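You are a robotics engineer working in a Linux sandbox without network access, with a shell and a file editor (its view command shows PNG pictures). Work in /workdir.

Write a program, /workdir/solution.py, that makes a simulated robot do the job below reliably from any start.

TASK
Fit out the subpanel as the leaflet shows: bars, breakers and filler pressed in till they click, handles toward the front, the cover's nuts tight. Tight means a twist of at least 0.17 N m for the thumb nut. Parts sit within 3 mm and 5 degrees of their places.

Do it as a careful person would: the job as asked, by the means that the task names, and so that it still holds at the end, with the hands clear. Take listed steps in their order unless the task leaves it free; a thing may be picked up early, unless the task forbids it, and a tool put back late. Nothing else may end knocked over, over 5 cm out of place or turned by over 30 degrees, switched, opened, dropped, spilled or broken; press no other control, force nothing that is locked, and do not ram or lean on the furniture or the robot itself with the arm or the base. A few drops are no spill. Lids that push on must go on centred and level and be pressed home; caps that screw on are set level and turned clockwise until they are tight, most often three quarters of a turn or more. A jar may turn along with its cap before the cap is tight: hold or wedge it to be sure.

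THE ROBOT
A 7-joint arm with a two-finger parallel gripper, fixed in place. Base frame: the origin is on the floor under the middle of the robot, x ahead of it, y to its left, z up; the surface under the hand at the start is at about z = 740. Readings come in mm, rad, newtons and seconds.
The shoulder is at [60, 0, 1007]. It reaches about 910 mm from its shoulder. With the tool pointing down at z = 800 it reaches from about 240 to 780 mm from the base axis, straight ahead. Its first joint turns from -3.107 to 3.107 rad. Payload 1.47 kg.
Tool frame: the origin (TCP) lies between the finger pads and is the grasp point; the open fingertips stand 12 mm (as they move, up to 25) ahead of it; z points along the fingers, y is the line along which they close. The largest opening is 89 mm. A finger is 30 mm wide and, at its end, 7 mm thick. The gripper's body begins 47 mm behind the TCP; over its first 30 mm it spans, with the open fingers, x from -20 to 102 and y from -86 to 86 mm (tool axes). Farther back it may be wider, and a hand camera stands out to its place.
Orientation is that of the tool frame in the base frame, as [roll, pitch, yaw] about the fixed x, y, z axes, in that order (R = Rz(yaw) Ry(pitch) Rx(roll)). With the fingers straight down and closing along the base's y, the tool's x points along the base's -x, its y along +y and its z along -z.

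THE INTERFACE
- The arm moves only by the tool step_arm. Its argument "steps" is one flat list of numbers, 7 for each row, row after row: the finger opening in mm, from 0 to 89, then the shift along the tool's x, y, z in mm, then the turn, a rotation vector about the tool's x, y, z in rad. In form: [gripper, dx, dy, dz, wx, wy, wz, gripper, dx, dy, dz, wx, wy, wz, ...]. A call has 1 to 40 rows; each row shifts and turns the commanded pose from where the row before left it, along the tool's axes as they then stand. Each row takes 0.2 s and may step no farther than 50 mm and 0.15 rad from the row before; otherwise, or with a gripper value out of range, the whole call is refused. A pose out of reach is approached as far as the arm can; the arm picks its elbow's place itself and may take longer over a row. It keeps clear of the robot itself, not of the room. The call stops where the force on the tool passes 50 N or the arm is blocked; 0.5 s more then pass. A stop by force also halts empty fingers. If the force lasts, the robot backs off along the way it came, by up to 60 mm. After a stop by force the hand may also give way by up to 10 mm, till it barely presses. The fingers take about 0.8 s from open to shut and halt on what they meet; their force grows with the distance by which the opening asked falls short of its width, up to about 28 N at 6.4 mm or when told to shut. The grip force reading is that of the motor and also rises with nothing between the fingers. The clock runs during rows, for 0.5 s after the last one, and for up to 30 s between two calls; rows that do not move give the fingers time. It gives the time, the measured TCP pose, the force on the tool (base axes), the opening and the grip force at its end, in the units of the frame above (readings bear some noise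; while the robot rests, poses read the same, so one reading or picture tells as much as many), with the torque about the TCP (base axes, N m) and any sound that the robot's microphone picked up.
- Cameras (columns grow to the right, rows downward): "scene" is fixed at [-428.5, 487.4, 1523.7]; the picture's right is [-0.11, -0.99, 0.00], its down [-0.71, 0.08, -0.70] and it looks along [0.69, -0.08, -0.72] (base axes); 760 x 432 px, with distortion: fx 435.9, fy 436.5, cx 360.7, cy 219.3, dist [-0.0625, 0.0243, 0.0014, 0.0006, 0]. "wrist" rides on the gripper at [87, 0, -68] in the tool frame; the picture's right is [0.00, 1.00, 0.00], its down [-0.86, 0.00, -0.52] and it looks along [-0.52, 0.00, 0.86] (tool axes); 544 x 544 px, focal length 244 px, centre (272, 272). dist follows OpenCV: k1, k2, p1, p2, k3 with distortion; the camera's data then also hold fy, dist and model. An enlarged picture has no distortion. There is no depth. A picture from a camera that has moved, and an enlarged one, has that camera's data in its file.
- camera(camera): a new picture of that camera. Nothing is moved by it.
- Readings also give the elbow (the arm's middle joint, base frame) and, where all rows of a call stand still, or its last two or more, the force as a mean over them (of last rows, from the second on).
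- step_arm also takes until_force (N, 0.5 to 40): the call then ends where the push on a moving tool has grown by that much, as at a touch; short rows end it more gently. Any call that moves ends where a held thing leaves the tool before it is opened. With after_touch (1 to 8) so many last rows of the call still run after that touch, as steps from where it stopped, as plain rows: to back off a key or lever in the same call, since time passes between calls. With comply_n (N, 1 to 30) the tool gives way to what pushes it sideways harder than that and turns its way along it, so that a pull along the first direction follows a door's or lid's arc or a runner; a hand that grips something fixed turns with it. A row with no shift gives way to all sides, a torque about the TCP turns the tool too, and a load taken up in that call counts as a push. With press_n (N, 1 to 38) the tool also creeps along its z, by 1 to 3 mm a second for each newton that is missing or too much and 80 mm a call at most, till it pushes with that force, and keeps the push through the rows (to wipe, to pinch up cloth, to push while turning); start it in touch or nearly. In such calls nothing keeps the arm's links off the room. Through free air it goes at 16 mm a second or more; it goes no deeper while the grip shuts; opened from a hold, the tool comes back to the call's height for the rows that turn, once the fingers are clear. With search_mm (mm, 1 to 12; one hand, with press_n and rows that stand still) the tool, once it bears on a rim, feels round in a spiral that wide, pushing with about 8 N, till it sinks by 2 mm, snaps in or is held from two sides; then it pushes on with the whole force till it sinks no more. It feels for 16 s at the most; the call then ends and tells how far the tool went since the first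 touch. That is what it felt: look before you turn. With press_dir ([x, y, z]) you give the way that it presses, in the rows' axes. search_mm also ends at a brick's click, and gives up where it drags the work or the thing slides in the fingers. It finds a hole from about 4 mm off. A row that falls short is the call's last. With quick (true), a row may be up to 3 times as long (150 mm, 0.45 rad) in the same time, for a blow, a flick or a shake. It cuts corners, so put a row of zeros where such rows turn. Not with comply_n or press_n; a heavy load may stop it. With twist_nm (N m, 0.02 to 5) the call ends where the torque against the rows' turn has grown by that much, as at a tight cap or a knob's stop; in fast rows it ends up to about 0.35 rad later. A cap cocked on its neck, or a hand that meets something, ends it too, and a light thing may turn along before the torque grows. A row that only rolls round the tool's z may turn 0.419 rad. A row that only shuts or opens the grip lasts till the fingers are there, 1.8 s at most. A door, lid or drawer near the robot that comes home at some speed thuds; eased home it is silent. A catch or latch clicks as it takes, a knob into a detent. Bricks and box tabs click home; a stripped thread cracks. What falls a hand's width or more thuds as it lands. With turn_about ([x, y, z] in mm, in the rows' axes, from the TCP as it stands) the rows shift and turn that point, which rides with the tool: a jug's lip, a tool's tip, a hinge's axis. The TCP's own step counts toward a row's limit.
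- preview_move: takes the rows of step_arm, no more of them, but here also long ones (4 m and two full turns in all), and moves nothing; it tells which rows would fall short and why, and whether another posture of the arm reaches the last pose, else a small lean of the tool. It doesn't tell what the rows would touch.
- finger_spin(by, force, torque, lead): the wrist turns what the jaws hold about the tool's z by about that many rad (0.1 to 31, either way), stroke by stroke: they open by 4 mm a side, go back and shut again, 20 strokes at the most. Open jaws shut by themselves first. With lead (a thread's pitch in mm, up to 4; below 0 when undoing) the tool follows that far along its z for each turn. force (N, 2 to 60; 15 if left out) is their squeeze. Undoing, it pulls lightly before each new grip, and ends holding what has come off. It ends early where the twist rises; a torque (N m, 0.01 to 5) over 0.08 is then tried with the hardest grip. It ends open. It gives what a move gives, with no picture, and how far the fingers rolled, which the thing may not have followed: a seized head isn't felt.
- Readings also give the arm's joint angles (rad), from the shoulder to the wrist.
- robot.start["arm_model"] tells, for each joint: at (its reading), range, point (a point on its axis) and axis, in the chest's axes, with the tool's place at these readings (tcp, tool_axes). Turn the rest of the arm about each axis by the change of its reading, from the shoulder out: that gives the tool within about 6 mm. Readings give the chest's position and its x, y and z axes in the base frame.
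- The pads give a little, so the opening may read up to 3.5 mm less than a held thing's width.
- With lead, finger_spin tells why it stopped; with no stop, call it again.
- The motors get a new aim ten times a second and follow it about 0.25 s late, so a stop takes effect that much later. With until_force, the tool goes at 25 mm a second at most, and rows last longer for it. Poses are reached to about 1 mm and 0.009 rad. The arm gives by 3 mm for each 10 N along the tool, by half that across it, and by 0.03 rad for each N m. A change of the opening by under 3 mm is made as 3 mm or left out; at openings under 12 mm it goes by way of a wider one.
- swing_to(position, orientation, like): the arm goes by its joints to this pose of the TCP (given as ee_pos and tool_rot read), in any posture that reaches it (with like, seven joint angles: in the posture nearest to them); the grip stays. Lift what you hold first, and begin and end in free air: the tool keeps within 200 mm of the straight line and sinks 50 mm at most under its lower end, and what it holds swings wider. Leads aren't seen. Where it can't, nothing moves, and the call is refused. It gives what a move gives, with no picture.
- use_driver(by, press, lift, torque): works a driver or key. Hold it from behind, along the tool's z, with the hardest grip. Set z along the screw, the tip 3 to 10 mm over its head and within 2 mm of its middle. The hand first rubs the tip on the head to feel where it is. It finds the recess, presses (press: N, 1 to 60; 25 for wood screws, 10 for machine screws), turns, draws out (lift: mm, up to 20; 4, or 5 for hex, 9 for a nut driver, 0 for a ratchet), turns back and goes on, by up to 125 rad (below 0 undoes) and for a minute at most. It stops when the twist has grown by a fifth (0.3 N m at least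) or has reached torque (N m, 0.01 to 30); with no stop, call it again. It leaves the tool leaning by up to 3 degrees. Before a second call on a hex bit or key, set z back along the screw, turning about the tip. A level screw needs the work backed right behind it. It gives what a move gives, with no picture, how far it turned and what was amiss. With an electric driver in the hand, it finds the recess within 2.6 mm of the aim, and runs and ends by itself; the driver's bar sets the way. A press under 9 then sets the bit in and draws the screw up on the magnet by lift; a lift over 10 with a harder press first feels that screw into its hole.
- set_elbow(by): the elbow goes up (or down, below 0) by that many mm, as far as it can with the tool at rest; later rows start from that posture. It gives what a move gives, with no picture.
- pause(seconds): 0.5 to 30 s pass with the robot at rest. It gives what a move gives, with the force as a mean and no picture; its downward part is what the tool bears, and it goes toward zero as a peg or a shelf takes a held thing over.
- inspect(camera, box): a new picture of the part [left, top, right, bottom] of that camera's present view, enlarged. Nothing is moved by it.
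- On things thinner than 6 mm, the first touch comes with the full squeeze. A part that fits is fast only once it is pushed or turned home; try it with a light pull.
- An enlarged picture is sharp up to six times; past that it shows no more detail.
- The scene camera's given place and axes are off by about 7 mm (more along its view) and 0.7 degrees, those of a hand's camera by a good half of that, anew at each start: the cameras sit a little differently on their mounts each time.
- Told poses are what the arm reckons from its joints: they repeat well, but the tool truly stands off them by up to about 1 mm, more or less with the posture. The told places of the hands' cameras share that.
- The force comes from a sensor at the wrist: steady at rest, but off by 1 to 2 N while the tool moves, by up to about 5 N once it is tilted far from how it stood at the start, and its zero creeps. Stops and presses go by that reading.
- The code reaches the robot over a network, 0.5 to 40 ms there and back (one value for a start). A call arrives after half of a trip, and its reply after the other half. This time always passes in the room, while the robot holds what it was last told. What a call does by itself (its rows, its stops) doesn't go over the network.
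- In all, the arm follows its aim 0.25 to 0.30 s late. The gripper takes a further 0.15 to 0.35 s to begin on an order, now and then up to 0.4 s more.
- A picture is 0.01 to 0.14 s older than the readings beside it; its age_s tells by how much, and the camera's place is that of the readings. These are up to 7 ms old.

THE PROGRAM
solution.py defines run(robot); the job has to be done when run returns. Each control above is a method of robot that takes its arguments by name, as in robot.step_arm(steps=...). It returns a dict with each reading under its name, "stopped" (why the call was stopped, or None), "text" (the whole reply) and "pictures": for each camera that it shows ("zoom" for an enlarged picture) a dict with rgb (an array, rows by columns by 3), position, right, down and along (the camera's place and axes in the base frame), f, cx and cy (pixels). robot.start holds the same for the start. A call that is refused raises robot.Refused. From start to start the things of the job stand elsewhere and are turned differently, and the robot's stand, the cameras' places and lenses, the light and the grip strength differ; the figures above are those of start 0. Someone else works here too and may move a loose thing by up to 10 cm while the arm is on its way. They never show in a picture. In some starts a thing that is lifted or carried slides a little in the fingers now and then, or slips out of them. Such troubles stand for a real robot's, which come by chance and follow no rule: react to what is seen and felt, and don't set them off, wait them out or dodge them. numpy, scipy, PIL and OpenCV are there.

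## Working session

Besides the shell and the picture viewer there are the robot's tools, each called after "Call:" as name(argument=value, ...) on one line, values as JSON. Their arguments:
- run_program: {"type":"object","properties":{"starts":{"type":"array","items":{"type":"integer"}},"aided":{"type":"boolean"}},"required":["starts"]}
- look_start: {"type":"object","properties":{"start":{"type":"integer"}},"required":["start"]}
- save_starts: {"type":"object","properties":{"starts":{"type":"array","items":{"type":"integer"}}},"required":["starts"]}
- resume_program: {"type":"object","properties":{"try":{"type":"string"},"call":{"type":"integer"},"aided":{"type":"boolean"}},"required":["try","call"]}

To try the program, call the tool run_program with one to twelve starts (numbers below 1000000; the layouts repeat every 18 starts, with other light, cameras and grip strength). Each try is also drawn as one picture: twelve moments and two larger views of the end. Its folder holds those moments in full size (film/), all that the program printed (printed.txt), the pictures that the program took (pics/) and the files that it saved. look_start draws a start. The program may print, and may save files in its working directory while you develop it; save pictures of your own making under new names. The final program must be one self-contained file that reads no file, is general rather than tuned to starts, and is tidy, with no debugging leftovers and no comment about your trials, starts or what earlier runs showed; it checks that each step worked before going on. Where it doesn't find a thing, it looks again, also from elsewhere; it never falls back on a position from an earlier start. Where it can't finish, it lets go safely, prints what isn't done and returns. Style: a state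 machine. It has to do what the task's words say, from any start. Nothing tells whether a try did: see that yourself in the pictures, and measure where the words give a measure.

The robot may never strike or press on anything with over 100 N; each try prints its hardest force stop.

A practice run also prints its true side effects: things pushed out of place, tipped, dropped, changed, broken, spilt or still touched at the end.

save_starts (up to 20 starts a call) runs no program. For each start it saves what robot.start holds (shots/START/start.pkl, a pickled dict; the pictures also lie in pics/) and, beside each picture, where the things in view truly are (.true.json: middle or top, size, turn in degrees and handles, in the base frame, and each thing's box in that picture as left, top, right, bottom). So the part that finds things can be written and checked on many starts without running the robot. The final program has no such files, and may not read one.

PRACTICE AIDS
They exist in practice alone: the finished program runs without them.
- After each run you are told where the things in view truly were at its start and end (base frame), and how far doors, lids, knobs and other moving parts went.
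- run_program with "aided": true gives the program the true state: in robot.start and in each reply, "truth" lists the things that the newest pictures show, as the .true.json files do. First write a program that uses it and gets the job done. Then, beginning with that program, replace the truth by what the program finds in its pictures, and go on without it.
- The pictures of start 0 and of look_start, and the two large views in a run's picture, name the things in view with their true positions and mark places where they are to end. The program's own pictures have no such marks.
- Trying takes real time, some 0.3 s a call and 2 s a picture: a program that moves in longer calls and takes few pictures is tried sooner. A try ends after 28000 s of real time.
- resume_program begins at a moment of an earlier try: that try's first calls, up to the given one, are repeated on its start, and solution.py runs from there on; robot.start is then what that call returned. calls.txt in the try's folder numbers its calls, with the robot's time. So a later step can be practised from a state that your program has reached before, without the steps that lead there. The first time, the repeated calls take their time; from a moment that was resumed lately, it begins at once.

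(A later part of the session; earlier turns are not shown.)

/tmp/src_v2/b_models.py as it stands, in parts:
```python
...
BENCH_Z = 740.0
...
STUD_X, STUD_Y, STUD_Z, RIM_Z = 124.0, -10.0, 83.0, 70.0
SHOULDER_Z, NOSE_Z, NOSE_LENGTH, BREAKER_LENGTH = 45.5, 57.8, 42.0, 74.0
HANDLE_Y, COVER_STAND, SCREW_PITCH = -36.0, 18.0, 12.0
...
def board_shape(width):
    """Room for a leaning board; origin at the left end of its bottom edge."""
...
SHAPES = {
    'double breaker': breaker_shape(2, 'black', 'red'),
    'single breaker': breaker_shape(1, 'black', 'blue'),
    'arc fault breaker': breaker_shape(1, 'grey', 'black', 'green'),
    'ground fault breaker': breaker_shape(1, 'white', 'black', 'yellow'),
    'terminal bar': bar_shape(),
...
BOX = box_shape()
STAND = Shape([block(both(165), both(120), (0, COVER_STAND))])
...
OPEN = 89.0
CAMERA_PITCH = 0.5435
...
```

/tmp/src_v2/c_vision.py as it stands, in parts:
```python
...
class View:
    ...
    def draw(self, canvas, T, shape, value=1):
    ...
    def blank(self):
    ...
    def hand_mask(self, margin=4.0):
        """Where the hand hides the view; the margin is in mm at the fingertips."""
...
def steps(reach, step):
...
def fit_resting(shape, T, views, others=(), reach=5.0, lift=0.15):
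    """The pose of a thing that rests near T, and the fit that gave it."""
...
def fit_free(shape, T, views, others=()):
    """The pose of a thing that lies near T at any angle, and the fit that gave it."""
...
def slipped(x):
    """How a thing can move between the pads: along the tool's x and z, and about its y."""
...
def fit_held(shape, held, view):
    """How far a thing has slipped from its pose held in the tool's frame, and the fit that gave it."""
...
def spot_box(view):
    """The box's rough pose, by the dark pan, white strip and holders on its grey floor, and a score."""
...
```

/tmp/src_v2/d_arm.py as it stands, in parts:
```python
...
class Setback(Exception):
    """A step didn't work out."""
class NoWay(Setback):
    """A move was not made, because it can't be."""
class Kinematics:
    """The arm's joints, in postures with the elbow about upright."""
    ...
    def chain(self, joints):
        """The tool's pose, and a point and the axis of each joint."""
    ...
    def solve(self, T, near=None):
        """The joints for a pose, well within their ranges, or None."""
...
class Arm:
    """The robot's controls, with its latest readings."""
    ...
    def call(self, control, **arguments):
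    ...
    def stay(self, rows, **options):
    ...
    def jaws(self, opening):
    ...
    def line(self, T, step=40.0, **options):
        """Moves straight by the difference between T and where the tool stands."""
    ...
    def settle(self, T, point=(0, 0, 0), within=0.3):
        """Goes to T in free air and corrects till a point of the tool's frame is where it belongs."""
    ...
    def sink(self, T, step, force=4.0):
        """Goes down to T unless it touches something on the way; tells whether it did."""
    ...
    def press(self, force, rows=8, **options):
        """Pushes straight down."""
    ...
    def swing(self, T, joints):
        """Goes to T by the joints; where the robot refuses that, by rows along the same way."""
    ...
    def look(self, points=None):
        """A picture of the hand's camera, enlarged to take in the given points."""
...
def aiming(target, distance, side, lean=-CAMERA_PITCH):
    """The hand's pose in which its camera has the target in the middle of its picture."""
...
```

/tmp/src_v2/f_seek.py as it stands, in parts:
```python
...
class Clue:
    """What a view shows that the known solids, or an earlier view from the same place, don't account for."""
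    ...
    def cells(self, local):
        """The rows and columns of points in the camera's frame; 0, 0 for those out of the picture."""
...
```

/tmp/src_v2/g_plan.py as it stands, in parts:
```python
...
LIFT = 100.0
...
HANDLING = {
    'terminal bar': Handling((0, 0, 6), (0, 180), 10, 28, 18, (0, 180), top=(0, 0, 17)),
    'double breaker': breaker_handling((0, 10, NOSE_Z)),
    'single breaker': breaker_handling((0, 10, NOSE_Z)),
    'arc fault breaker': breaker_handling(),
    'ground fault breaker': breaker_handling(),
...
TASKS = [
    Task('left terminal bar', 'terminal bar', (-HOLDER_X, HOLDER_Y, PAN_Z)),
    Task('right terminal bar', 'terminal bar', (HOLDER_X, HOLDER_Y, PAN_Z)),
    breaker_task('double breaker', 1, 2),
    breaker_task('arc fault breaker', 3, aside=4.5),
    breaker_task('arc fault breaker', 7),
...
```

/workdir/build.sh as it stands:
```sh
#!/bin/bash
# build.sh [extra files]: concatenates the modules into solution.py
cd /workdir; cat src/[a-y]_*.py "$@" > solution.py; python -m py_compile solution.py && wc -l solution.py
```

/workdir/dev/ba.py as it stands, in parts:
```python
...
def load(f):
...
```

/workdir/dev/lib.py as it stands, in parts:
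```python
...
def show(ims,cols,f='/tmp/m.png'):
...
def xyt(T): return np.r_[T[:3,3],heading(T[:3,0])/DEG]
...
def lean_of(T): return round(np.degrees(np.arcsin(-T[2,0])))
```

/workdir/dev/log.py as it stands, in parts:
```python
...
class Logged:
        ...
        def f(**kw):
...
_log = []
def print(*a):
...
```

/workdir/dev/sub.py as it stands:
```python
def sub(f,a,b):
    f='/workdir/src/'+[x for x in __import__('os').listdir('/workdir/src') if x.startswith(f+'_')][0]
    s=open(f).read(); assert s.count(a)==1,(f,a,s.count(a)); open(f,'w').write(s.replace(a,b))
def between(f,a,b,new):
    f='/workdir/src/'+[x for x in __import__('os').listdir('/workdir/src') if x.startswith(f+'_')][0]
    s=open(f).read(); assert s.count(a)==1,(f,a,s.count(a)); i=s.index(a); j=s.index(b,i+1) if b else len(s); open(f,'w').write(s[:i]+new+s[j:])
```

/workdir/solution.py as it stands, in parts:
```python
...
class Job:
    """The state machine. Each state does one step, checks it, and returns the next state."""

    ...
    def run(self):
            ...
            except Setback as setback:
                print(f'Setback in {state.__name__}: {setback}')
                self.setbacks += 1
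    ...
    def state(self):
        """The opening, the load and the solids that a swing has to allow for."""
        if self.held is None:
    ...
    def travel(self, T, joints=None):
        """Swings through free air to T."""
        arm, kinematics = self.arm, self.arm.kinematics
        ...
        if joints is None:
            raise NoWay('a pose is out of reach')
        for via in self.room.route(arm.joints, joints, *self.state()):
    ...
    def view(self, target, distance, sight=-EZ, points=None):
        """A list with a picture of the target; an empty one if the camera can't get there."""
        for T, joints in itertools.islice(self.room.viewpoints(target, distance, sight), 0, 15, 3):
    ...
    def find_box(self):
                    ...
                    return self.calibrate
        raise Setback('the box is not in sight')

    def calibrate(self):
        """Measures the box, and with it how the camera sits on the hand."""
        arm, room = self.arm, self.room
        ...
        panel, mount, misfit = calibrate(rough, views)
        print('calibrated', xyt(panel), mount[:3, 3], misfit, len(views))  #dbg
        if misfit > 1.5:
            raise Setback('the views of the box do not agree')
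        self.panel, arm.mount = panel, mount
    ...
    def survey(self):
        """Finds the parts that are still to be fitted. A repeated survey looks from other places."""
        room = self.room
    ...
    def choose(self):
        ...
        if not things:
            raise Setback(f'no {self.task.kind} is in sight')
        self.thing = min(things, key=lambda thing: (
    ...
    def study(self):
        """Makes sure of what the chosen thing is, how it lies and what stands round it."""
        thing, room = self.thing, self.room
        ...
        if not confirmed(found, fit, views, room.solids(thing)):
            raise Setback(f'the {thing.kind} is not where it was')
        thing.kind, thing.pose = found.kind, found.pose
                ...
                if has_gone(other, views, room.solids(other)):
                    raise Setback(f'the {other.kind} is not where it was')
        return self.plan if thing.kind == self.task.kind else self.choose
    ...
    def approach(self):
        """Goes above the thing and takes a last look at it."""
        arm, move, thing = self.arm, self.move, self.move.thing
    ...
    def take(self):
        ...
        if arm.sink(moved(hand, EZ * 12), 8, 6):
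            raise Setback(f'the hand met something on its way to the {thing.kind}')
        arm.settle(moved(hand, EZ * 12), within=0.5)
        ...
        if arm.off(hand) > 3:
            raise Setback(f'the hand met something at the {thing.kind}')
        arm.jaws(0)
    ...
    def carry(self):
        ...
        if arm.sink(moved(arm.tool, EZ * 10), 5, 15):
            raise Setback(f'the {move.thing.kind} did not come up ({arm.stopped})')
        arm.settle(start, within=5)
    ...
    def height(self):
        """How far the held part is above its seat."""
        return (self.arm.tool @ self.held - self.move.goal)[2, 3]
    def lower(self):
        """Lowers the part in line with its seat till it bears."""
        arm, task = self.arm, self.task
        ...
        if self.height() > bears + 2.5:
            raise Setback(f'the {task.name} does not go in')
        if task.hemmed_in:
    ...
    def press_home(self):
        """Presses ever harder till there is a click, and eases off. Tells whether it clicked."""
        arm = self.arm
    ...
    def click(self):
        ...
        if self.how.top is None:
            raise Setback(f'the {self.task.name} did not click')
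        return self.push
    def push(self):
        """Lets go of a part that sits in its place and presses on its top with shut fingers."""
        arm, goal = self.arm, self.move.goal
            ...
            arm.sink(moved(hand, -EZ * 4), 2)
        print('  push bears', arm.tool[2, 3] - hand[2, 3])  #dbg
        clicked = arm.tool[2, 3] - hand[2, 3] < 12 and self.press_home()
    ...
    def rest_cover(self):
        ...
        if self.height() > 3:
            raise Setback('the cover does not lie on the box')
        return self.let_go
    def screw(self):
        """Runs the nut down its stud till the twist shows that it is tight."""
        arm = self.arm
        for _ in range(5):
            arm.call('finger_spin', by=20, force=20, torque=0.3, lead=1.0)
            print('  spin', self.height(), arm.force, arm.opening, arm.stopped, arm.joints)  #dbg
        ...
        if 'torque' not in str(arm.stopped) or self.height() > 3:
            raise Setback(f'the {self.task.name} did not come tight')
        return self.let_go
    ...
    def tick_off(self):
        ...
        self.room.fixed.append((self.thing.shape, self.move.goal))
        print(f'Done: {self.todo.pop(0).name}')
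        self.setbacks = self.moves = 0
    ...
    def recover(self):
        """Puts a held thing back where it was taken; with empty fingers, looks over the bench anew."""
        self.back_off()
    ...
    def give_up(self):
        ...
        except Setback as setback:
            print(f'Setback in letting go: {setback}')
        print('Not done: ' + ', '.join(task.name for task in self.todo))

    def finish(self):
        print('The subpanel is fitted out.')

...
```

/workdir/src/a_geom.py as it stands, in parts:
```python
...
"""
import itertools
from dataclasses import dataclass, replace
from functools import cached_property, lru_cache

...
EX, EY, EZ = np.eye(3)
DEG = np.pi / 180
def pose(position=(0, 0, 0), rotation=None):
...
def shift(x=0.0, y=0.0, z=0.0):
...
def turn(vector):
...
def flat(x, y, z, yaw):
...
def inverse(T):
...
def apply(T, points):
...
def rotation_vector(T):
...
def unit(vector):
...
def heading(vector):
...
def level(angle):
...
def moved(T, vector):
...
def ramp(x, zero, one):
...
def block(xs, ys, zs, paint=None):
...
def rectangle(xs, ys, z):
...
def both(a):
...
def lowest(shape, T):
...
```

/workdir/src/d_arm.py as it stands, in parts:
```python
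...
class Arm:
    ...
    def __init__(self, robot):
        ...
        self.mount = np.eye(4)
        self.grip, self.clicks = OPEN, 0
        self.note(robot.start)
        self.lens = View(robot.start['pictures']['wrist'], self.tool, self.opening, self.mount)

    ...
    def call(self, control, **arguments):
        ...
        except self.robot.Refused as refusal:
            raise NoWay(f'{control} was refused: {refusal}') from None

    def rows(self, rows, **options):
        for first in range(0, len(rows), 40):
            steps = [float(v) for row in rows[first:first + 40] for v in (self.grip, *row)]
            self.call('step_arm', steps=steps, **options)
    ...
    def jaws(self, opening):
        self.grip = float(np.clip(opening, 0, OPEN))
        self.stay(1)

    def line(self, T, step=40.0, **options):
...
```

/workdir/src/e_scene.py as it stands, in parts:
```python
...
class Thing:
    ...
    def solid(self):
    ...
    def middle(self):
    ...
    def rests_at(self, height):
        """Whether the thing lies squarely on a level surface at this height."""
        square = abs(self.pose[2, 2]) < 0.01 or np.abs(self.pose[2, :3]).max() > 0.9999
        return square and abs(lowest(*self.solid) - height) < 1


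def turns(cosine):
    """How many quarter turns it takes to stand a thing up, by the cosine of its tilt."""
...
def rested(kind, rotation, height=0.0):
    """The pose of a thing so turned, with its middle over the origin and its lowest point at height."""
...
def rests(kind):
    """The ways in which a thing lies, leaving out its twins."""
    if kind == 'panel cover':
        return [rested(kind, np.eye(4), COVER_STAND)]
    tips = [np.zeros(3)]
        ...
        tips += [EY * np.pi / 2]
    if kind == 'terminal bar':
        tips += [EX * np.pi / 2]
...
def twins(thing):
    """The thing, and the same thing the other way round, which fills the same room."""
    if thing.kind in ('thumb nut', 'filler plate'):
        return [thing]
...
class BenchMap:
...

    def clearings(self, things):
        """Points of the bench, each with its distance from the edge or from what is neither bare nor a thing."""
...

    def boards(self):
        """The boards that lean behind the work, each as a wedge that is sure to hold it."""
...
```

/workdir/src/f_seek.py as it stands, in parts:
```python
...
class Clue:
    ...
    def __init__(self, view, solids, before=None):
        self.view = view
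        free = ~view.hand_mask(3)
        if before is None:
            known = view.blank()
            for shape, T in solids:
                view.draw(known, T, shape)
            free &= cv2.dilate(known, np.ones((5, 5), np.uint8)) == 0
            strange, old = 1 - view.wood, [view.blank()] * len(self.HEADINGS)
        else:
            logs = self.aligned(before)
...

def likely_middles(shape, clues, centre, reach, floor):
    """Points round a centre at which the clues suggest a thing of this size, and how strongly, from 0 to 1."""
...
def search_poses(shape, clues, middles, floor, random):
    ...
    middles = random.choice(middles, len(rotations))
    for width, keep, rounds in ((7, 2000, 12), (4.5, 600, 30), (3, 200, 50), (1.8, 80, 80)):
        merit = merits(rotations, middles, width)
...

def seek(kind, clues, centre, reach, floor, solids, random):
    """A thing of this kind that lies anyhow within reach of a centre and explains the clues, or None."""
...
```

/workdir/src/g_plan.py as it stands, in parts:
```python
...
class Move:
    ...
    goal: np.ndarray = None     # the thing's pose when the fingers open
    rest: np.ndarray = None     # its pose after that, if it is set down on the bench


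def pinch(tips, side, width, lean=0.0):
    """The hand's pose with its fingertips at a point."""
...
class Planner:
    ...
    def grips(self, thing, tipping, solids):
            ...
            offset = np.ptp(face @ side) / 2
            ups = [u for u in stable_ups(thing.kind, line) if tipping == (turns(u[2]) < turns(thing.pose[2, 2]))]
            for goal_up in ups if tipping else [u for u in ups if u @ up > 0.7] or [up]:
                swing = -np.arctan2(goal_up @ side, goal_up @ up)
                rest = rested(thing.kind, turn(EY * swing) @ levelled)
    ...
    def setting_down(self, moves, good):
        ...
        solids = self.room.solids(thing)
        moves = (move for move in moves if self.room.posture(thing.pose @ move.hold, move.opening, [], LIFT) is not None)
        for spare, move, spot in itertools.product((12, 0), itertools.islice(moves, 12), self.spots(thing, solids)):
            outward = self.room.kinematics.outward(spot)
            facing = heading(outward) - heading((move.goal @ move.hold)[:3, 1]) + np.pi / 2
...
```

```bash
cd /workdir; cat > /tmp/e.py <<'EOF'
exec(open('/workdir/dev/sub.py').read())
sub('g','''            ups = [u for u in stable_ups(thing.kind, line) if tipping == (turns(u[2]) < turns(thing.pose[2, 2]))]
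            for goal_up in ups if tipping else [u for u in ups if u @ up > 0.7] or [up]:
''','''            ups = stable_ups(thing.kind, line)
            if tipping:
                ups = [u for u in ups if turns(u[2]) < turns(thing.pose[2, 2])]
            else:
                ups = [u for u in ups if u @ up > 0.45][:1] or [up]
            for goal_up in ups:
''')
sub('e','''        square = abs(self.pose[2, 2]) < 0.01 or np.abs(self.pose[2, :3]).max() > 0.9999
        return square and abs(lowest(*self.solid) - height) < 1
''','''        return np.abs(self.pose[2, :3]).max() > 0.9999 and abs(lowest(*self.solid) - height) < 1.5
''')
sub('e','''        return [rested(kind, np.eye(4), COVER_STAND)]''','''        return [rested(kind, np.eye(4), height) for height in (COVER_STAND, 0)]''')
between('e','    def clearings(self','    def boards(self','''    def bench(self, solids):
        """The cells of the bench, and those that some solids account for."""
        known = np.any([ndimage.binary_dilation(self.footprint(*solid), iterations=4) for solid in solids], axis=0)
        return ndimage.binary_closing((self.bare > 0.6) | known, np.ones((3, 3)), iterations=6), known

    def clearings(self, solids):
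        """Points of the bench, each with its distance from the edge or from what is neither bare nor a solid."""
        free = self.bench(solids)[0] & ~self.leftovers(solids)
        widths = cv2.distanceTransform(np.uint8(free), cv2.DIST_L2, 3) * self.CELL
        return apply(self.panel, self.local[::12, ::12].reshape(-1, 3)), widths[::12, ::12].ravel()

    def leftovers(self, solids):
        """The cells of the bench that are neither bare nor accounted for."""
        bench, known = self.bench(solids)
        return ndimage.binary_opening(ndimage.binary_fill_holes(bench) & ~known & (self.bare < 0.4), np.ones((3, 3)))

    def oddities(self, solids):
        """The middle of each patch of leftovers."""
        labels, count = ndimage.label(self.leftovers(solids))
        return [apply(self.panel, self.local[labels == label].mean(0)) for label in range(1, count + 1)]

''')
# ---- seek
sub('f','''        free = ~view.hand_mask(3)
        if before is None:
            known = view.blank()
            for shape, T in solids:
                view.draw(known, T, shape)
            free &= cv2.dilate(known, np.ones((5, 5), np.uint8)) == 0
''','''        known = view.blank()
        for shape, T in solids:
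            view.draw(known, T, shape)
        free = ~view.hand_mask(3) & (cv2.dilate(known, np.ones((5, 5), np.uint8)) == 0)
        if before is None:
''')
between('f','def likely_middles','    for width, keep, rounds','''def likely_poses(shape, clues, centre, reach, floor, random, count=12000):
    """Random rotations, and middles round a centre where the clues suggest a thing of this size; or None."""
    cell = 4.0
    grid = np.stack(np.meshgrid(steps(reach, cell), steps(reach, cell), np.arange(0, 120, cell), indexing='ij'), -1)
    grid += (*centre[:2], floor)
    if shape is SHAPES['panel cover']:
        angles = np.c_[random.uniform(-np.pi, np.pi, 4 * count), random.normal(size=(4 * count, 2)) * 0.15]
        return Rotation.from_euler('zyx', angles).as_matrix(), random.choice(grid.reshape(-1, 3), 4 * count)
    seen = np.sort([clue.strange[clue.cells(apply(inverse(clue.view.camera), grid))] for clue in clues], axis=0)
    volume = ndimage.gaussian_filter(seen[:-1].mean(0), min(shape.radius, 50) / cell / 4, mode='constant')
    if volume.max() < 0.2:
        return None
    best = np.argsort(-volume.ravel())[:int(min(shape.radius, 60) ** 2 / 2)]
    return Rotation.random(count, random_state=random).as_matrix(), random.choice(grid.reshape(-1, 3)[best], count)


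def search_poses(shape, clues, rotations, middles, floor, random):
    """Distinct poses that explain the clues, the best first: many random ones climb, and ever fewer are kept."""
    def merits(rotations, middles, width):
        sunk = floor - (rotations[:, 2] @ (shape.corners - shape.middle).T).min(1) - middles[:, 2]
        return sum(clue.merit(shape, rotations, middles, width) for clue in clues) - ramp(sunk, 3, 30)

''')
between('f','def seek(kind',None,'''def squared(thing, floor):
    """The thing, set squarely on the bench if it lies nearly so. A nut's spin is chosen so that its y is level."""
    R = thing.pose[:3, :3]
    if thing.kind == 'thumb nut':
        R = R @ turn(EZ * heading(R[2]))[:3, :3]
    T = pose(thing.middle, R) @ shift(*-thing.shape.middle)
    axis = max([*R.T, *-R.T], key=lambda axis: axis[2])
    square = pose(thing.middle, turn(np.cross(axis, EZ))[:3, :3] @ R) @ shift(*-thing.shape.middle)
    height = lowest(thing.shape, square) - floor
    if axis[2] > np.cos(np.arctan(2.5 / thing.shape.radius)) and abs(height) < 2:
        T = moved(square, -EZ * height)
    return Thing(thing.kind, T)


def seek(kinds, clues, centre, reach, floor, solids, random):
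    """The thing of one of some kinds that lies anyhow within reach of a centre and explains the clues, or None."""
    views, found = [clue.view for clue in clues], [(0.16, None)]
    for kind in kinds:
        shape = SHAPES[kind]
        guesses = likely_poses(shape, clues, centre, reach, floor, random) if len(clues) > 1 else None
        for T in search_poses(shape, clues, *guesses, floor, random)[:10] if guesses else []:
            others = near(apply(T, shape.middle), solids, 130)
            thing = max(twins(Thing(kind, T)), key=lambda twin: likeness(twin, views, others))
            thing.pose, fit = fit_free(*thing.solid, views, others)
            merit = np.mean([clue.merit(shape, thing.pose[None, :3, :3], thing.middle[None], 1.8) for clue in clues])
            found.append((fit.support * merit * (0.3 + likeness(thing, views, others)), thing))
    SEEN[:] = sorted(found, key=lambda f: -f[0]); print('  seek', kinds, [(round(s, 2), t.middle.round(), t.pose[2, :3].round(2)) for s, t in SEEN[:3] if t][:2])  #dbg
    thing = max(found, key=lambda option: option[0])[1]
    return thing and squared(thing, floor)
SEEN = []  #dbg
''')
# ---- arm
sub('d','''        self.grip, self.clicks = OPEN, 0
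''','''        self.grip, self.clicks = OPEN, 0
        self.width = None           # of the thing in the fingers
''')
sub('d','''            raise NoWay(f'{control} was refused: {refusal}') from None
''','''            raise NoWay(f'{control} was refused: {refusal}') from None
        if self.width and (self.opening < self.width - 4.5 or 'left the tool' in str(self.stopped)):
            self.width = None
            raise Setback('the thing slipped out of the fingers')
''')
sub('d','''        self.grip = float(np.clip(opening, 0, OPEN))
        self.stay(1)
''','''        self.grip, self.width = float(np.clip(opening, 0, OPEN)), None
        self.stay(1)

    def grasp(self, width):
        """Shuts the fingers on a thing of this width. From then on, losing it is a setback."""
        self.jaws(0)
        if not -4.5 < self.opening - width < 3:
            raise Setback('the fingers did not close on the thing as they should')
        self.width = width
''')
sub('a','import itertools\n','import itertools\nfrom collections import Counter\n')
EOF
python /tmp/e.py
cat > src/h_job.py <<'EOF'


# ---------------------------------------------------------------- the job

SURVEY_POINTS = ((-330, 0), (-130, -160), (120, -160), (330, -160), (500, -110),
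                 (480, 80), (330, 30), (190, 70), (-100, 90))
MOST_SETBACKS, MOST_MOVES = 12, 24


class Job:
    """The state machine. Each state does one step, checks it, and returns the next state."""

    def __init__(self, robot):
        self.arm = Arm(robot)
        self.room = Room(self.arm.kinematics)
        self.random = np.random.default_rng(0)
        self.todo = list(TASKS)
        self.panel = self.planner = self.bench = self.thing = self.move = None
        self.held = None                            # the pose of the thing in the fingers, in the tool's frame
        self.box_stands, self.box_before = [], []   # where the box is watched from, and how it last looked
        self.trouble_spot = self.arm.tool[:3, 3]
        self.setbacks = self.moves = self.second_tries = 0

    def run(self):
        state = self.find_box
        while state:
            try:
                state = state()
            except Setback as setback:
                print(f'Setback in {state.__name__}: {setback}')
                self.setbacks += 1
                state = self.recover if self.setbacks <= MOST_SETBACKS else self.give_up

    @property
    def task(self):
        return self.todo[0]

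    @property
    def how(self):
        return HANDLING[self.task.kind]

    # ---- moving and looking

    def burden(self):
        """The opening, the load and the solids that a swing has to allow for."""
        if self.arm.width is None:
            return self.arm.opening, None, self.room.solids()
        return self.arm.opening, (self.move.thing.shape, self.held), self.room.solids(self.move.thing)

    def travel(self, T, joints=None):
        """Swings through free air to T."""
        arm, kinematics = self.arm, self.arm.kinematics
        joints = kinematics.solve(T) if joints is None else joints
        if joints is None:
            raise NoWay('a pose is out of reach')
        for via in self.room.route(arm.joints, joints, *self.burden()):
            arm.swing(kinematics.chain(via)[0], via)
        arm.swing(T, joints)

    def rise(self, height=LIFT):
        self.arm.settle(above(self.arm.tool, height), within=5)

    def view(self, target, distance, sight=-EZ, points=None):
        """A list with a picture of the target; an empty one if the camera can't get there."""
        for T, joints in itertools.islice(self.room.viewpoints(target, distance, sight), 0, 15, 3):
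            try:
                self.travel(T, joints)
            except NoWay:
                continue
            return [self.arm.look(points)]
        return []

    def box_frame(self):
        return apply(self.panel, block(both(150), both(104), (15, RIM_Z)).corners)

    def box_views(self):
        """Pictures of the box from four sides; from the same places each time."""
        self.arm.jaws(OPEN)
        views = []
        for T, joints in self.box_stands:
            self.travel(T, joints)
            views.append(self.arm.look(self.box_frame()))
        return views

    def examine(self, kinds, centre, solids):
        """Looks at a place on the bench from four sides, and seeks one of some kinds there."""
        size = max(SHAPES[kind].radius for kind in kinds)
        frame = centre + rectangle(both(size + 60), both(size + 60), 0)
        views = [view for i in range(4) for view in self.view(
            centre, 200 + size, unit(0.5 * self.panel[:3, :3] @ level(i * np.pi / 2) - EZ), frame)]
        clues = [Clue(view, [] if 'panel cover' in kinds else solids) for view in views]
        return seek(kinds, clues, centre, 20 + size / 2, self.room.floor, solids, self.random)

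    def missing(self):
        """The kinds of which fewer are known than are still needed."""
        return list(Counter(task.kind for task in self.todo) - Counter(thing.kind for thing in self.room.loose))

    def in_box(self, thing):
        return (np.abs(apply(inverse(self.panel), thing.middle)[:2]) < BOX.high[:2]).all()

    def off_seat(self, thing):
        """The thing's pose as seen from its seat, in the nearest of the turns that make no difference."""
        poses = [inverse(self.panel @ flat(*self.task.seat, yaw * DEG)) @ thing.pose for yaw in self.how.yaws]
        return max(poses, key=lambda T: T[0, 0])

    # ---- states: getting to know the bench

    def find_box(self):
        arm = self.arm
        arm.jaws(OPEN)
        foot = arm.kinematics.shoulder * (1, 1, 0) + EZ * BENCH_Z
        ahead = heading(arm.tool[:3, 3] - foot) / 2
        for swivel in (0, 0.7, -0.7, 1.4, -1.4):
            for view in self.view(foot + level(ahead + swivel + 0.1 * self.setbacks) * 480, 510):
                rough, score = spot_box(view)
                if score > 0.6:
                    self.panel = rough
                    return self.calibrate
        raise Setback('the box is not in sight')

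    def calibrate(self):
        """Measures the box, and with it how the camera sits on the hand."""
        arm, room = self.arm, self.room
        room.fixed, room.boards = [(BOX, self.panel)], [(board_shape(1100), self.panel @ shift(-550, 135))]
        views = self.view(self.panel[:3, 3], 340, points=self.box_frame())
        rough = fit_resting(BOX, self.panel, views, reach=14, lift=10)[0]
        for target, distance, side, lean in (
                ((0, 0, 30), 300, 0, 0), ((0, 0, 30), 320, -45, 0), ((0, 0, 0), 260, 0, -CAMERA_PITCH),
                ((170, -30, 0), 350, 90, -CAMERA_PITCH), ((-170, -30, 0), 350, 90, -CAMERA_PITCH),
                ((0, 0, 0), 260, 180, -CAMERA_PITCH), ((0, 0, 30), 300, 180, 0), ((0, 0, 30), 320, -135, 0)):
            T = aiming(apply(rough, target), distance, rough[:3, :3] @ level(side * DEG), lean)
            joints = room.posture(T, OPEN, room.solids())
            if joints is not None:
                self.travel(T, joints)
                views.append(arm.look(self.box_frame()))
        panel, mount, misfit = calibrate(rough, views)
        print('calibrated', xyt(panel), mount[:3, 3], misfit, len(views))  #dbg
        if misfit > 1.5:
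            raise Setback('the views of the box do not agree')
        self.panel, arm.mount = panel, mount
        room.fixed, room.floor = [(BOX, panel)], panel[2, 3]
        self.box_stands = [stand for i in range(4) for stand in itertools.islice(room.viewpoints(
            apply(panel, EZ * 40), 300, unit(0.45 * panel[:3, :3] @ level(i * np.pi / 2) - EZ)), 1)]
        self.box_before = self.box_views()
        self.planner = Planner(room, panel)
        _dump('ref', (panel, mount))  #dbg
        return self.survey

    def survey(self):
        """Finds the parts that are still to be fitted. A repeated survey looks from other places."""
        room = self.room
        self.arm.jaws(OPEN)
        aside = level(2.4 * self.setbacks) * 35 * bool(self.setbacks)
        views = [view for x, y in SURVEY_POINTS
                 for view in self.view(apply(self.panel, aside + (x, y, 0)), 400 - 30 * (self.setbacks % 3))]
        self.bench = BenchMap(self.panel, views)
        room.boards = self.bench.boards()
        room.loose = find_things(self.bench, [task.kind for task in self.todo], room.fixed + room.boards)
        room.stand = room.stand or [(STAND, moved(thing.pose, -EZ * COVER_STAND))
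                                    for thing in room.loose if thing.kind == 'panel cover']
        print('survey', len(views), len(room.boards), len(room.loose), 'of', len(self.todo), self.missing())  #dbg
        return self.search_box if self.missing() else self.search_bench

    def search_box(self):
        """Seeks a missing part by what has changed in the box."""
        room = self.room
        loose = [thing.solid for thing in room.loose]
        clues = [Clue(view, loose, before) for view, before in zip(self.box_views(), self.box_before)]
        thing = seek(self.missing(), clues, self.panel[:3, 3], 180, room.floor, room.fixed + loose, self.random)
        room.loose += [thing] if thing else []
        return self.search_bench

    def search_bench(self):
        """Seeks missing parts where the last trouble was, and wherever the bench shows something odd."""
        room = self.room
        places = sorted(self.bench.oddities(room.solids()), key=lambda p: np.linalg.norm(p - self.trouble_spot))
        if self.missing(): print('  oddities', [apply(inverse(self.panel), p)[:2].round() for p in places])  #dbg
        for place in [*places[:3], self.trouble_spot]:
            if self.missing():
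                thing = self.examine(self.missing(), np.r_[place[:2], room.floor + 20], room.solids())
                room.loose += [thing] if thing else []
        self.planner.clearings = self.bench.clearings(room.solids())
        return self.choose

    def choose(self):
        """Picks the thing to go on with; one that has fallen into the box comes first."""
        if not self.todo:
            return self.finish
        things = [thing for thing in self.room.loose if thing.kind == self.task.kind or self.in_box(thing)]
        if not things:
            raise Setback(f'no {self.task.kind} is in sight')
        self.thing = min(things, key=lambda thing: (
            not self.in_box(thing), not thing.upright, np.linalg.norm(thing.middle - self.arm.kinematics.shoulder)))
        return self.study

    def study(self):
        """Makes sure of what the chosen thing is, how it lies and what stands round it."""
        thing, room = self.thing, self.room
        self.arm.jaws(OPEN)
        if self.in_box(thing):
            return self.plan
        others = room.solids(thing)
        across = level(heading(thing.pose[:3, 1 if abs(thing.pose[2, 2]) > 0.7 else 2]))
        distance = 200 + thing.shape.radius
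        views = [view for s in both(1) for view in self.view(thing.middle, distance, unit(0.6 * s * across - EZ))]
        found, fit = identify(thing, family(thing.kind), views, others)
        print('study', found.kind, found.pose[2, :3], found.middle - thing.middle, round(fit.support, 2), [round(float(likeness(Thing(k, t.pose), views, others)), 2) for k in family(thing.kind) for t in twins(found)])  #dbg
        there = confirmed(found, fit, views, others)
        if fit.support < 0.42:
            found = self.examine([thing.kind], thing.middle, others) or there and found
        if not found:
            raise Setback(f'the {thing.kind} is not where it was')
        thing.kind, thing.pose = found.kind, found.pose
        for other in room.loose:
            if other is not thing and np.linalg.norm(other.middle - thing.middle) < 180:
                if has_gone(other, views, room.solids(other)):
                    raise Setback(f'the {other.kind} is not where it was')
        return self.plan if thing.kind == self.task.kind else self.choose

    def plan(self):
        thing, task = self.thing, self.task
        self.moves += 1
        if self.moves > MOST_MOVES:
            raise Setback(f'the {thing.kind} has been moved too often')
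        off = self.off_seat(thing)
        seated = (thing.kind == task.kind and np.hypot(*off[:2, 3]) < 2.5 and off[2, 3] < self.how.bears + 3
                  and off[2, 2] > np.cos(2.5 / thing.shape.radius) and off[0, 0] > 0.95)
        self.move = None
        if seated and self.second_tries < 2:
            self.second_tries += 1
            if self.how.top:
                self.move = Move(thing, np.eye(4), 0, 0, thing.pose @ inverse(off))
                return self.push
            self.move = self.planner.fitting(thing, task, self.room.solids(thing))
        if self.move:
            self.move.in_place = True
        else:
            self.move = self.planner.plan(thing, task)
        if not self.move:
            raise Setback(f'there is no way to take the {thing.kind}')
        m = self.move; print('plan', m.thing.kind, 'final' if m.rest is None else (apply(inverse(self.panel), m.rest[:3, 3]).round(), m.rest[2, :3]), 'from', apply(inverse(self.panel), m.thing.middle), 'lean', [round(np.degrees(np.arcsin(-(T @ m.hold)[2, 0]))) for T in (m.thing.pose, m.goal)], round(m.width), round(m.opening), m.in_place)  #dbg
        return self.approach

    # ---- states: moving a thing

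    def approach(self):
        """Goes above the thing and takes a last look at it."""
        arm, move, thing = self.arm, self.move, self.move.thing
        others = self.room.solids(thing)
        hand = thing.pose @ move.hold
        self.travel(above(hand, LIFT), self.room.posture(hand, move.opening, [], LIFT))
        views = [arm.look(surroundings(thing))]
        T, fit = fit_resting(*thing.solid, views, near(thing.middle, others, 130), 3.0)
        print('  hover', apply(T, thing.shape.middle) - thing.middle, round(fit.support, 2), round(fit.seen), arm.joints)  #dbg
        if confirmed(Thing(thing.kind, T), fit, views, others):
            thing.pose = moved(thing.pose, apply(T - thing.pose, thing.shape.middle)) if 'nut' in thing.kind else T
        elif thing.rests_at(self.room.floor):
            raise Setback(f'the {thing.kind} is not where it was')
        return self.take

    def take(self):
        arm, move, thing = self.arm, self.move, self.move.thing
        hand = thing.pose @ move.hold
        self.planner.failures.append(hand)
        arm.jaws(move.opening)
        arm.settle(above(hand, LIFT), within=1)
        if arm.sink(above(hand, 12), 8, 6):
            raise Setback(f'the hand met something on its way to the {thing.kind}')
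        arm.settle(above(hand, 12), within=0.5)
        arm.sink(hand, 3, 6)
        if arm.off(hand) > 3:
            raise Setback(f'the hand met something at the {thing.kind}')
        arm.grasp(move.width)
        self.planner.failures.pop()
        error = inverse(arm.tool) @ hand
        print('  take', error[:3, 3], rotation_vector(error) * 1e3, arm.opening, arm.force, arm.joints)  #dbg
        self.held = slipped((error[0, 3], error[2, 3], rotation_vector(error)[1])) @ inverse(move.hold)
        self.as_taken = arm.look(surroundings(thing))  #dbg
        _dump('held', (thing.kind, self.held))  #dbg
        arm.clicks = 0
        return self.fasten if move.in_place else self.carry

    def carry(self):
        """Carries the thing above its goal, no higher than need be."""
        arm, move, kinematics = self.arm, self.move, self.arm.kinematics
        ends = arm.tool, move.goal @ inverse(self.held)
        postures = arm.joints, kinematics.solve(move.goal @ move.hold)
        for height in (30, 60, 90, 110):
            start, end = (moved(T, EZ * max(30, self.room.floor + height - lowest(move.thing.shape, T @ self.held)))
                          for T in ends)
            stops = [kinematics.solve(T, near) for T, near in zip((start, end), postures)]
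            if all(stop is not None for stop in stops) and self.room.clear(stops, 12, *self.burden()):
                break
        print('  carry', height)  #dbg
        if arm.sink(moved(arm.tool, EZ * 12), 6, 15):
            self.planner.failures.append(ends[0])
            arm.jaws(move.opening)
            raise Setback(f'the {move.thing.kind} did not come up')
        arm.settle(start, within=5)
        self.travel(end, stops[1])
        view = arm.look(surroundings(Thing(move.thing.kind, arm.tool @ self.held)))  #dbg
        (slip, fit), (slip0, fit0) = [fit_held(move.thing.shape, self.held, v) for v in (view, self.as_taken)]  #dbg
        print('  held', slip0 * (1, 1, 1e3), (slip - slip0) * (1, 1, 1e3), round(fit0.support, 2), round(fit.support, 2), round(fit.seen), arm.opening, arm.joints)  #dbg
        return self.lower if move.rest is None else self.set_down

    def set_down(self):
        arm, move = self.arm, self.move
        hand = move.goal @ inverse(self.held)
        if not arm.sink(moved(hand, EZ * 12), 8, 5):
            arm.sink(moved(hand, -EZ * 8), 1.5, 2.5)
        print('  set down', arm.tool[2, 3] - hand[2, 3], arm.force, arm.joints)  #dbg
        bore = abs(arm.tool[2, 3] - hand[2, 3]) < 12
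        arm.jaws(move.opening)
        arm.stay(3)
        move.thing.pose = move.rest
        arm.line(above(arm.tool, 10), 4)
        self.rise(LIFT - 10)
        if not bore:
            raise Setback(f'the {move.thing.kind} met something as it was set down')
        return self.survey if self.in_box(move.thing) else self.study

    # ---- states: fitting a part

    def height(self):
        """How far the held part is above its seat."""
        return (self.arm.tool @ self.held - self.move.goal)[2, 3]

    def lower(self):
        """Lowers the part in line with its seat till it bears."""
        arm, task = self.arm, self.task
        hand, foot = self.move.goal @ inverse(self.held), self.held[:3, 3]
        arm.settle(moved(hand, EZ * self.height()), foot, 2)
        for height in (64, 18) if 'breaker' in task.kind else (18,):
            if height > self.height():
                continue
            if arm.sink(moved(hand, EZ * height), 8, 5):
                break
            arm.settle(moved(hand, EZ * height), foot)
            print('  line', (inverse(self.move.goal) @ arm.tool @ self.held)[:3, 3], rotation_vector(inverse(self.move.goal) @ arm.tool @ self.held) * 1e3)  #dbg
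        else:
            arm.sink(moved(hand, -EZ * 4), 2)
        print('  bears', (inverse(self.move.goal) @ arm.tool @ self.held)[:3, 3], arm.force, arm.clicks)  #dbg
        bears = NOSE_Z - self.how.tips[2] if task.hemmed_in else self.how.bears
        if self.height() > bears + 2.5:
            arm.press(10, 2, search_mm=4)
            print('  search', (inverse(self.move.goal) @ arm.tool @ self.held)[:3, 3], arm.force, arm.clicks, arm.stopped)  #dbg
        if self.height() > bears + 2.5 and not arm.clicks:
            raise Setback(f'the {task.name} does not go in')
        return self.push if task.hemmed_in else self.fasten

    def fasten(self):
        return {'panel cover': self.rest_cover, 'thumb nut': self.screw}.get(self.task.kind, self.click)

    def press_home(self):
        """Presses ever harder till there is a click, and eases off. Tells whether it clicked."""
        arm = self.arm
        for force in (22, 29, 37):
            arm.press(force)
            print('  press', force, arm.clicks, apply(inverse(self.move.goal), arm.tool[:3, 3]), arm.force, arm.opening)  #dbg
            if arm.clicks:
                break
        arm.press(1.5, 5)
        print('  eased', apply(inverse(self.move.goal), arm.tool[:3, 3]), arm.force)  #dbg
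        return arm.clicks > 0

    def click(self):
        if self.press_home():
            return self.let_go
        if self.how.top is None:
            raise Setback(f'the {self.task.name} did not click')
        return self.push

    def push(self):
        """Lets go of a part that sits in its place and presses on its top with shut fingers."""
        arm, goal = self.arm, self.move.goal
        if arm.width:
            self.release()
        arm.jaws(0)
        arm.clicks = 0
        side = self.panel[:3, 0 if self.task.kind == 'terminal bar' else 1]
        hand = pinch(apply(goal, self.how.top), side, 0)
        self.travel(above(hand, LIFT))
        if not arm.sink(above(hand, 16), 8, 5):
            arm.settle(above(hand, 16), within=0.5)
            arm.sink(above(hand, -4), 2)
        print('  push bears', arm.tool[2, 3] - hand[2, 3])  #dbg
        clicked = arm.tool[2, 3] - hand[2, 3] < 12 and self.press_home()
        self.rise()
        if not clicked:
            raise Setback(f'the {self.task.name} did not click')
        return self.check

    def rest_cover(self):
        self.arm.press(3)
        print('  cover', self.height(), self.arm.force)  #dbg
        if self.height() > 3:
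            raise Setback('the cover does not lie on the box')
        return self.let_go

    def screw(self):
        """Runs the nut down its stud till the twist shows that it is tight."""
        arm = self.arm
        arm.width = None
        for _ in range(5):
            arm.call('finger_spin', by=20, force=20, torque=0.3, lead=1.0)
            print('  spin', self.height(), arm.force, arm.opening, arm.stopped, arm.joints)  #dbg
            if arm.stopped:
                break
        tight = 'torque' in str(arm.stopped)
        self.release()
        if not tight:
            raise Setback(f'the {self.task.name} did not come tight')
        return self.check

    def release(self):
        self.arm.jaws(self.how.release)
        self.arm.line(above(self.arm.tool, 15), 5)
        self.rise(LIFT - 15)

    def let_go(self):
        self.release()
        return self.check

    def check(self):
        """Looks whether the part sits in its place, and ticks it off."""
        room, thing = self.room, self.thing
        thing.pose = self.move.goal
        views = self.box_views()
        T, fit = fit_resting(*thing.solid, views, room.solids(thing), 4.0, 3.0)
        print('  check', apply(inverse(thing.pose) @ T, thing.shape.middle) - thing.shape.middle, round(heading((inverse(thing.pose) @ T)[:3, 0]) / DEG, 1), round(fit.support, 2), round(fit.seen), round(likeness(thing, views, room.solids(thing)), 2))  #dbg
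        room.loose.remove(thing)
        room.fixed.append(thing.solid)
        self.box_before = views
        print(f'Done: {self.todo.pop(0).name}')
        self.setbacks = self.moves = self.second_tries = 0
        return self.choose

    # ---- states: when things go wrong, and the end

    def back_off(self):
        """Takes the hand up out of the work. It lets go of a thing that is stuck, or that it holds badly."""
        arm = self.arm
        self.trouble_spot = arm.tool[:3, 3]
        arm.stay(2)
        if arm.width and arm.sink(moved(arm.tool, EZ * 20), 5, 15):
            arm.width = None
        if not arm.width and arm.grip == 0 and arm.opening > 2:
            arm.jaws(arm.opening + 8)
        height = self.room.floor + 200 - arm.tool[2, 3]
        if not arm.width and height > 0:
            arm.sink(above(arm.tool, height), 8, 12)

    def recover(self):
        """Puts a held thing back where it was taken; with empty fingers, looks over the bench anew."""
        self.back_off()
        if self.arm.width:
            self.move = replace(self.move, goal=self.move.thing.pose, rest=self.move.thing.pose)
            return self.carry
        return self.survey if self.planner else self.find_box

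    def give_up(self):
        try:
            self.recover()
            if self.arm.width:
                self.carry()
                self.set_down()
        except Setback as setback:
            print(f'Setback in letting go: {setback}')
        print('Not done: ' + ', '.join(task.name for task in self.todo))

    def finish(self):
        print('The subpanel is fitted out.')


def run(robot):
    Job(robot).run()
EOF
cat > /tmp/e.py <<'EOF'
exec(open('/workdir/dev/sub.py').read())
sub('g','''if it is set down on the bench

''','''if it is set down on the bench
    in_place: bool = False      # whether it already sits in its seat

''')
EOF
python /tmp/e.py
cat >> dev/log.py <<'EOF'
def _dump(name, x): pickle.dump(x, open('%s%d.pkl' % (name, len(_log[0].calls) - 1), 'wb'))
EOF
cat > /tmp/p.py <<'EOF'
exec(open('/workdir/dev/lib.py').read())
W=[t.kind for t in TASKS]; ims=[]
for d in sys.argv[1:]:
    P,M,V,truth=survey(d); s=int(d.split('start')[1])%18
    B=BenchMap(P,V); room=Room(Kinematics(pickle.load(open(f'/workdir/shots/{s}/start.pkl','rb'))))
    room.floor=P[2,3]; room.fixed=[(BOX,P)]; room.boards=B.boards(); room.loose=find_things(B,W,room.fixed+room.boards)
    room.stand=[(STAND, moved(t.pose, -EZ * COVER_STAND)) for t in room.loose if t.kind == 'panel cover']
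    pl=Planner(room,P); pl.clearings=B.clearings(room.solids()); out=[str(len(room.loose))+str([apply(inverse(P),p)[:2].round() for p in B.oddities(room.solids())])]
    for task in TASKS:
        th=min((t for t in room.loose if t.kind==task.kind),key=lambda t:not t.upright)
        for k in range(5):
            t0=time.time(); m=pl.plan(th,task); dt=time.time()-t0
            if not m: out.append(f'{task.name}: NO PLAN {dt:.1f} r={np.linalg.norm((th.middle-room.kinematics.shoulder)[:2]):.0f}'); break
            if m.rest is None: break
            out.append(f"{task.name[:10]}{'' if m.thing is th else ' OTHER'}: lean {lean_of(m.thing.pose@m.hold)}->{lean_of(m.goal@m.hold)} w{m.width:.0f}/{m.opening:.0f} {apply(inverse(P),m.thing.middle)[:2].round()}->{apply(inverse(P),m.rest[:3,3])[:2].round()} {dt:.1f}s")
            m.thing.pose=m.rest
        room.loose.remove(th); room.fixed.append((th.shape,P@shift(*task.seat)))
    print(d,*out,sep='\n   ')
EOF
./build.sh dev/log.py; (python /tmp/p.py 012_start{0,2,4,6} > /tmp/o1 2>&1 &  python /tmp/p.py 012_start{1,3,5,7,8} > /tmp/o2 2>&1; wait); cat /tmp/o1 /tmp/o2
```

```text
2176 solution.py
012_start0
   12[array([ -79., -160.])]
   left termi: lean 0->0 w16/30 [ -49. -171.]->[ 522. -158.] 1.4s
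   left termi: lean -60->12 w80/89 [ 520. -150.]->[ 520. -150.] 0.2s
   right term: lean 0->0 w16/30 [  49. -150.]->[ 522. -158.] 1.3s
   right term: lean -60->12 w80/89 [ 520. -150.]->[ 520. -150.] 0.2s
   double bre: lean 10->-69 w74/88 [374.  77.]->[460.  60.] 1.2s
012_start2
   12[array([ -78., -160.])]
   left termi: lean 0->0 w16/30 [-134. -156.]->[ 493. -142.] 1.2s
   left termi: lean -55->17 w80/89 [ 490. -150.]->[ 490. -150.] 0.2s
   right term: lean 15->-57 w80/89 [ 132. -167.]->[ 490. -150.] 0.2s
   single bre: lean 25->-65 w74/88 [288.  37.]->[280.   0.] 0.4s
012_start4
   12[array([ -80., -160.])]
   left termi: lean 0->0 w80/89 [  48. -150.]->[  10. -180.] 0.9s
   single bre: lean 25->-65 w74/88 [302. 123.]->[ 520. -120.] 0.4s
   single bre: lean 25->-65 w74/88 [286. -34.]->[ 370. -150.] 0.4s
012_start6
   12[array([ -82., -156.])]
   left termi: lean 0->0 w10/24 [ -62. -174.]->[  10. -180.] 0.8s
   right term: lean -60->12 w80/89 [ 131. -169.]->[ 130. -180.] 0.2s
   double bre OTHER: lean -20->-20 w25/39 [306. 106.]->[ 340. -180.] 10.2s
   double bre OTHER: lean 0->0 w25/39 [374.   1.]->[ 460. -150.] 9.8s
   double bre OTHER: lean 0->0 w25/39 [320.  -1.]->[ 100. -180.] 8.5s
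   double bre OTHER: lean -10->-10 w25/39 [203. 105.]->[-500. -150.] 9.1s
   double breaker in slot 1-2: NO PLAN 5.3 r=794
Traceback (most recent call last):
  File "/tmp/p.py", line 10, in <module>
    th=min((t for t in room.loose if t.kind==task.kind),key=lambda t:not t.upright)
ValueError: min() iterable argument is empty
```

```bash
cd /workdir; cat > /tmp/e.py <<'EOF'
exec(open('/workdir/dev/sub.py').read())
sub('g','''        moves = (move for move in moves if self.room.posture(thing.pose @ move.hold, move.opening, [], LIFT) is not None)
''','''        moves = (move for move in moves
                 if self.room.posture(thing.pose @ move.hold, move.opening, solids, LIFT) is not None)
''')
EOF
python /tmp/e.py; (python /tmp/p.py 012_start{6,3} > /tmp/o1 2>&1 &  python /tmp/p.py 012_start{5,7,8} > /tmp/o2 2>&1; wait); cat /tmp/o1 /tmp/o2
cat > /tmp/t.py <<'EOF'
exec(open('/workdir/dev/lib.py').read())
P,M,V,truth=survey('012_start6'); B=BenchMap(P,V); bo=B.boards(); L=find_things(B,[t.kind for t in TASKS],[(BOX,P)]+bo)
im=np.repeat((B.bare*200).astype(np.uint8)[...,None],3,2)
for s in [(BOX,P)]+bo: im[B.footprint(*s),2]=255
for t in L: im[B.footprint(*t.solid),0]=255; print(t.kind,apply(inverse(P),t.middle).round(),t.pose[2,:3].round())
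im[B.leftovers([(BOX,P)]+bo+[t.solid for t in L])]=(0,255,0)
print(apply(inverse(P),Kinematics(pickle.load(open(f'/workdir/shots/6/start.pkl','rb'))).shoulder))
show([cv2.resize(im[::-1],None,fx=2,fy=2,interpolation=0)],1)
EOF
python /tmp/t.py
```

```text
012_start6
   12[array([ -82., -156.])]
   left termi: lean 0->0 w10/24 [ -62. -174.]->[  10. -180.] 0.8s
   right term: lean -60->12 w80/89 [ 131. -169.]->[ 130. -180.] 0.2s
   double bre OTHER: lean -20->-20 w25/39 [306. 106.]->[ 340. -180.] 10.3s
   double bre OTHER: lean 0->0 w25/39 [374.   1.]->[ 460. -150.] 9.9s
   double bre OTHER: lean 0->0 w25/39 [320.  -1.]->[ 100. -180.] 8.1s
   double bre OTHER: lean -10->-10 w25/39 [203. 105.]->[-500. -150.] 8.7s
   double breaker in slot 1-2: NO PLAN 5.2 r=794
012_start3
   12[]
   left termi: lean 15->-57 w80/89 [  29. -158.]->[  40. -180.] 0.2s
   right terminal bar: NO PLAN 11.9 r=328
   double bre: lean 10->10 w74/88 [380. 109.]->[ 520. -120.] 3.3s
   ground fau: lean 25->-65 w74/88 [393. -67.]->[400. -60.] 0.4s
   single bre: lean 20->-64 w74/88 [295.  87.]->[280.  60.] 0.4s
012_start5
   12[array([ -82., -158.])]
   right term: lean -50->22 w80/89 [  90. -163.]->[ 340. -180.] 0.2s
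   ground fau: lean 25->-65 w74/88 [382. -34.]->[370.  -0.] 0.4s
012_start7
   12[]
   right term: lean -60->12 w80/89 [ -60. -188.]->[ -80. -180.] 0.2s
   double bre: lean 0->-70 w74/88 [438. -30.]->[ 490. -150.] 0.7s
   filler in : lean -10->-10 w24/38 [  21. -149.]->[ 250. -120.] 1.2s
012_start8
   12[]
   left termi: lean -55->17 w80/89 [ -56. -178.]->[ 400. -150.] 0.2s
   right term OTHER: lean 0->0 w24/38 [  93. -192.]->[ 370. -150.] 12.4s
   right terminal bar: NO PLAN 10.2 r=374
   arc fault  OTHER: lean 0->0 w25/39 [277. 112.]->[ 490. -150.] 13.2s
   arc fault  OTHER: lean 0->0 w25/39 [297. -17.]->[430. -90.] 10.6s
   arc fault breaker in slot 7: NO PLAN 8.8 r=590
panel cover [-295.  -30.   28.] [0. 0. 1.]
double breaker [379. 107.  24.] [1. 0. 0.]
arc fault breaker [203. 105.  32.] [0. 0. 1.]
arc fault breaker [221. -43.  33.] [0. 0. 1.]
single breaker [320.  -1.  33.] [0. 0. 1.]
single breaker [306. 106.  33.] [0. 0. 1.]
ground fault breaker [374.   1.  33.] [0. 0. 1.]
filler plate [373. -80.  10.] [0. 0. 1.]
terminal bar [ 131. -169.    5.] [0. 1. 0.]
thumb nut [ 200. -166.    8.] [0. 0. 1.]
thumb nut [ 273. -118.    7.] [0. 0. 1.]
terminal bar [ -62. -174.   10.] [0. 0. 1.]
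[  -7.693 -586.959  267.249]
```

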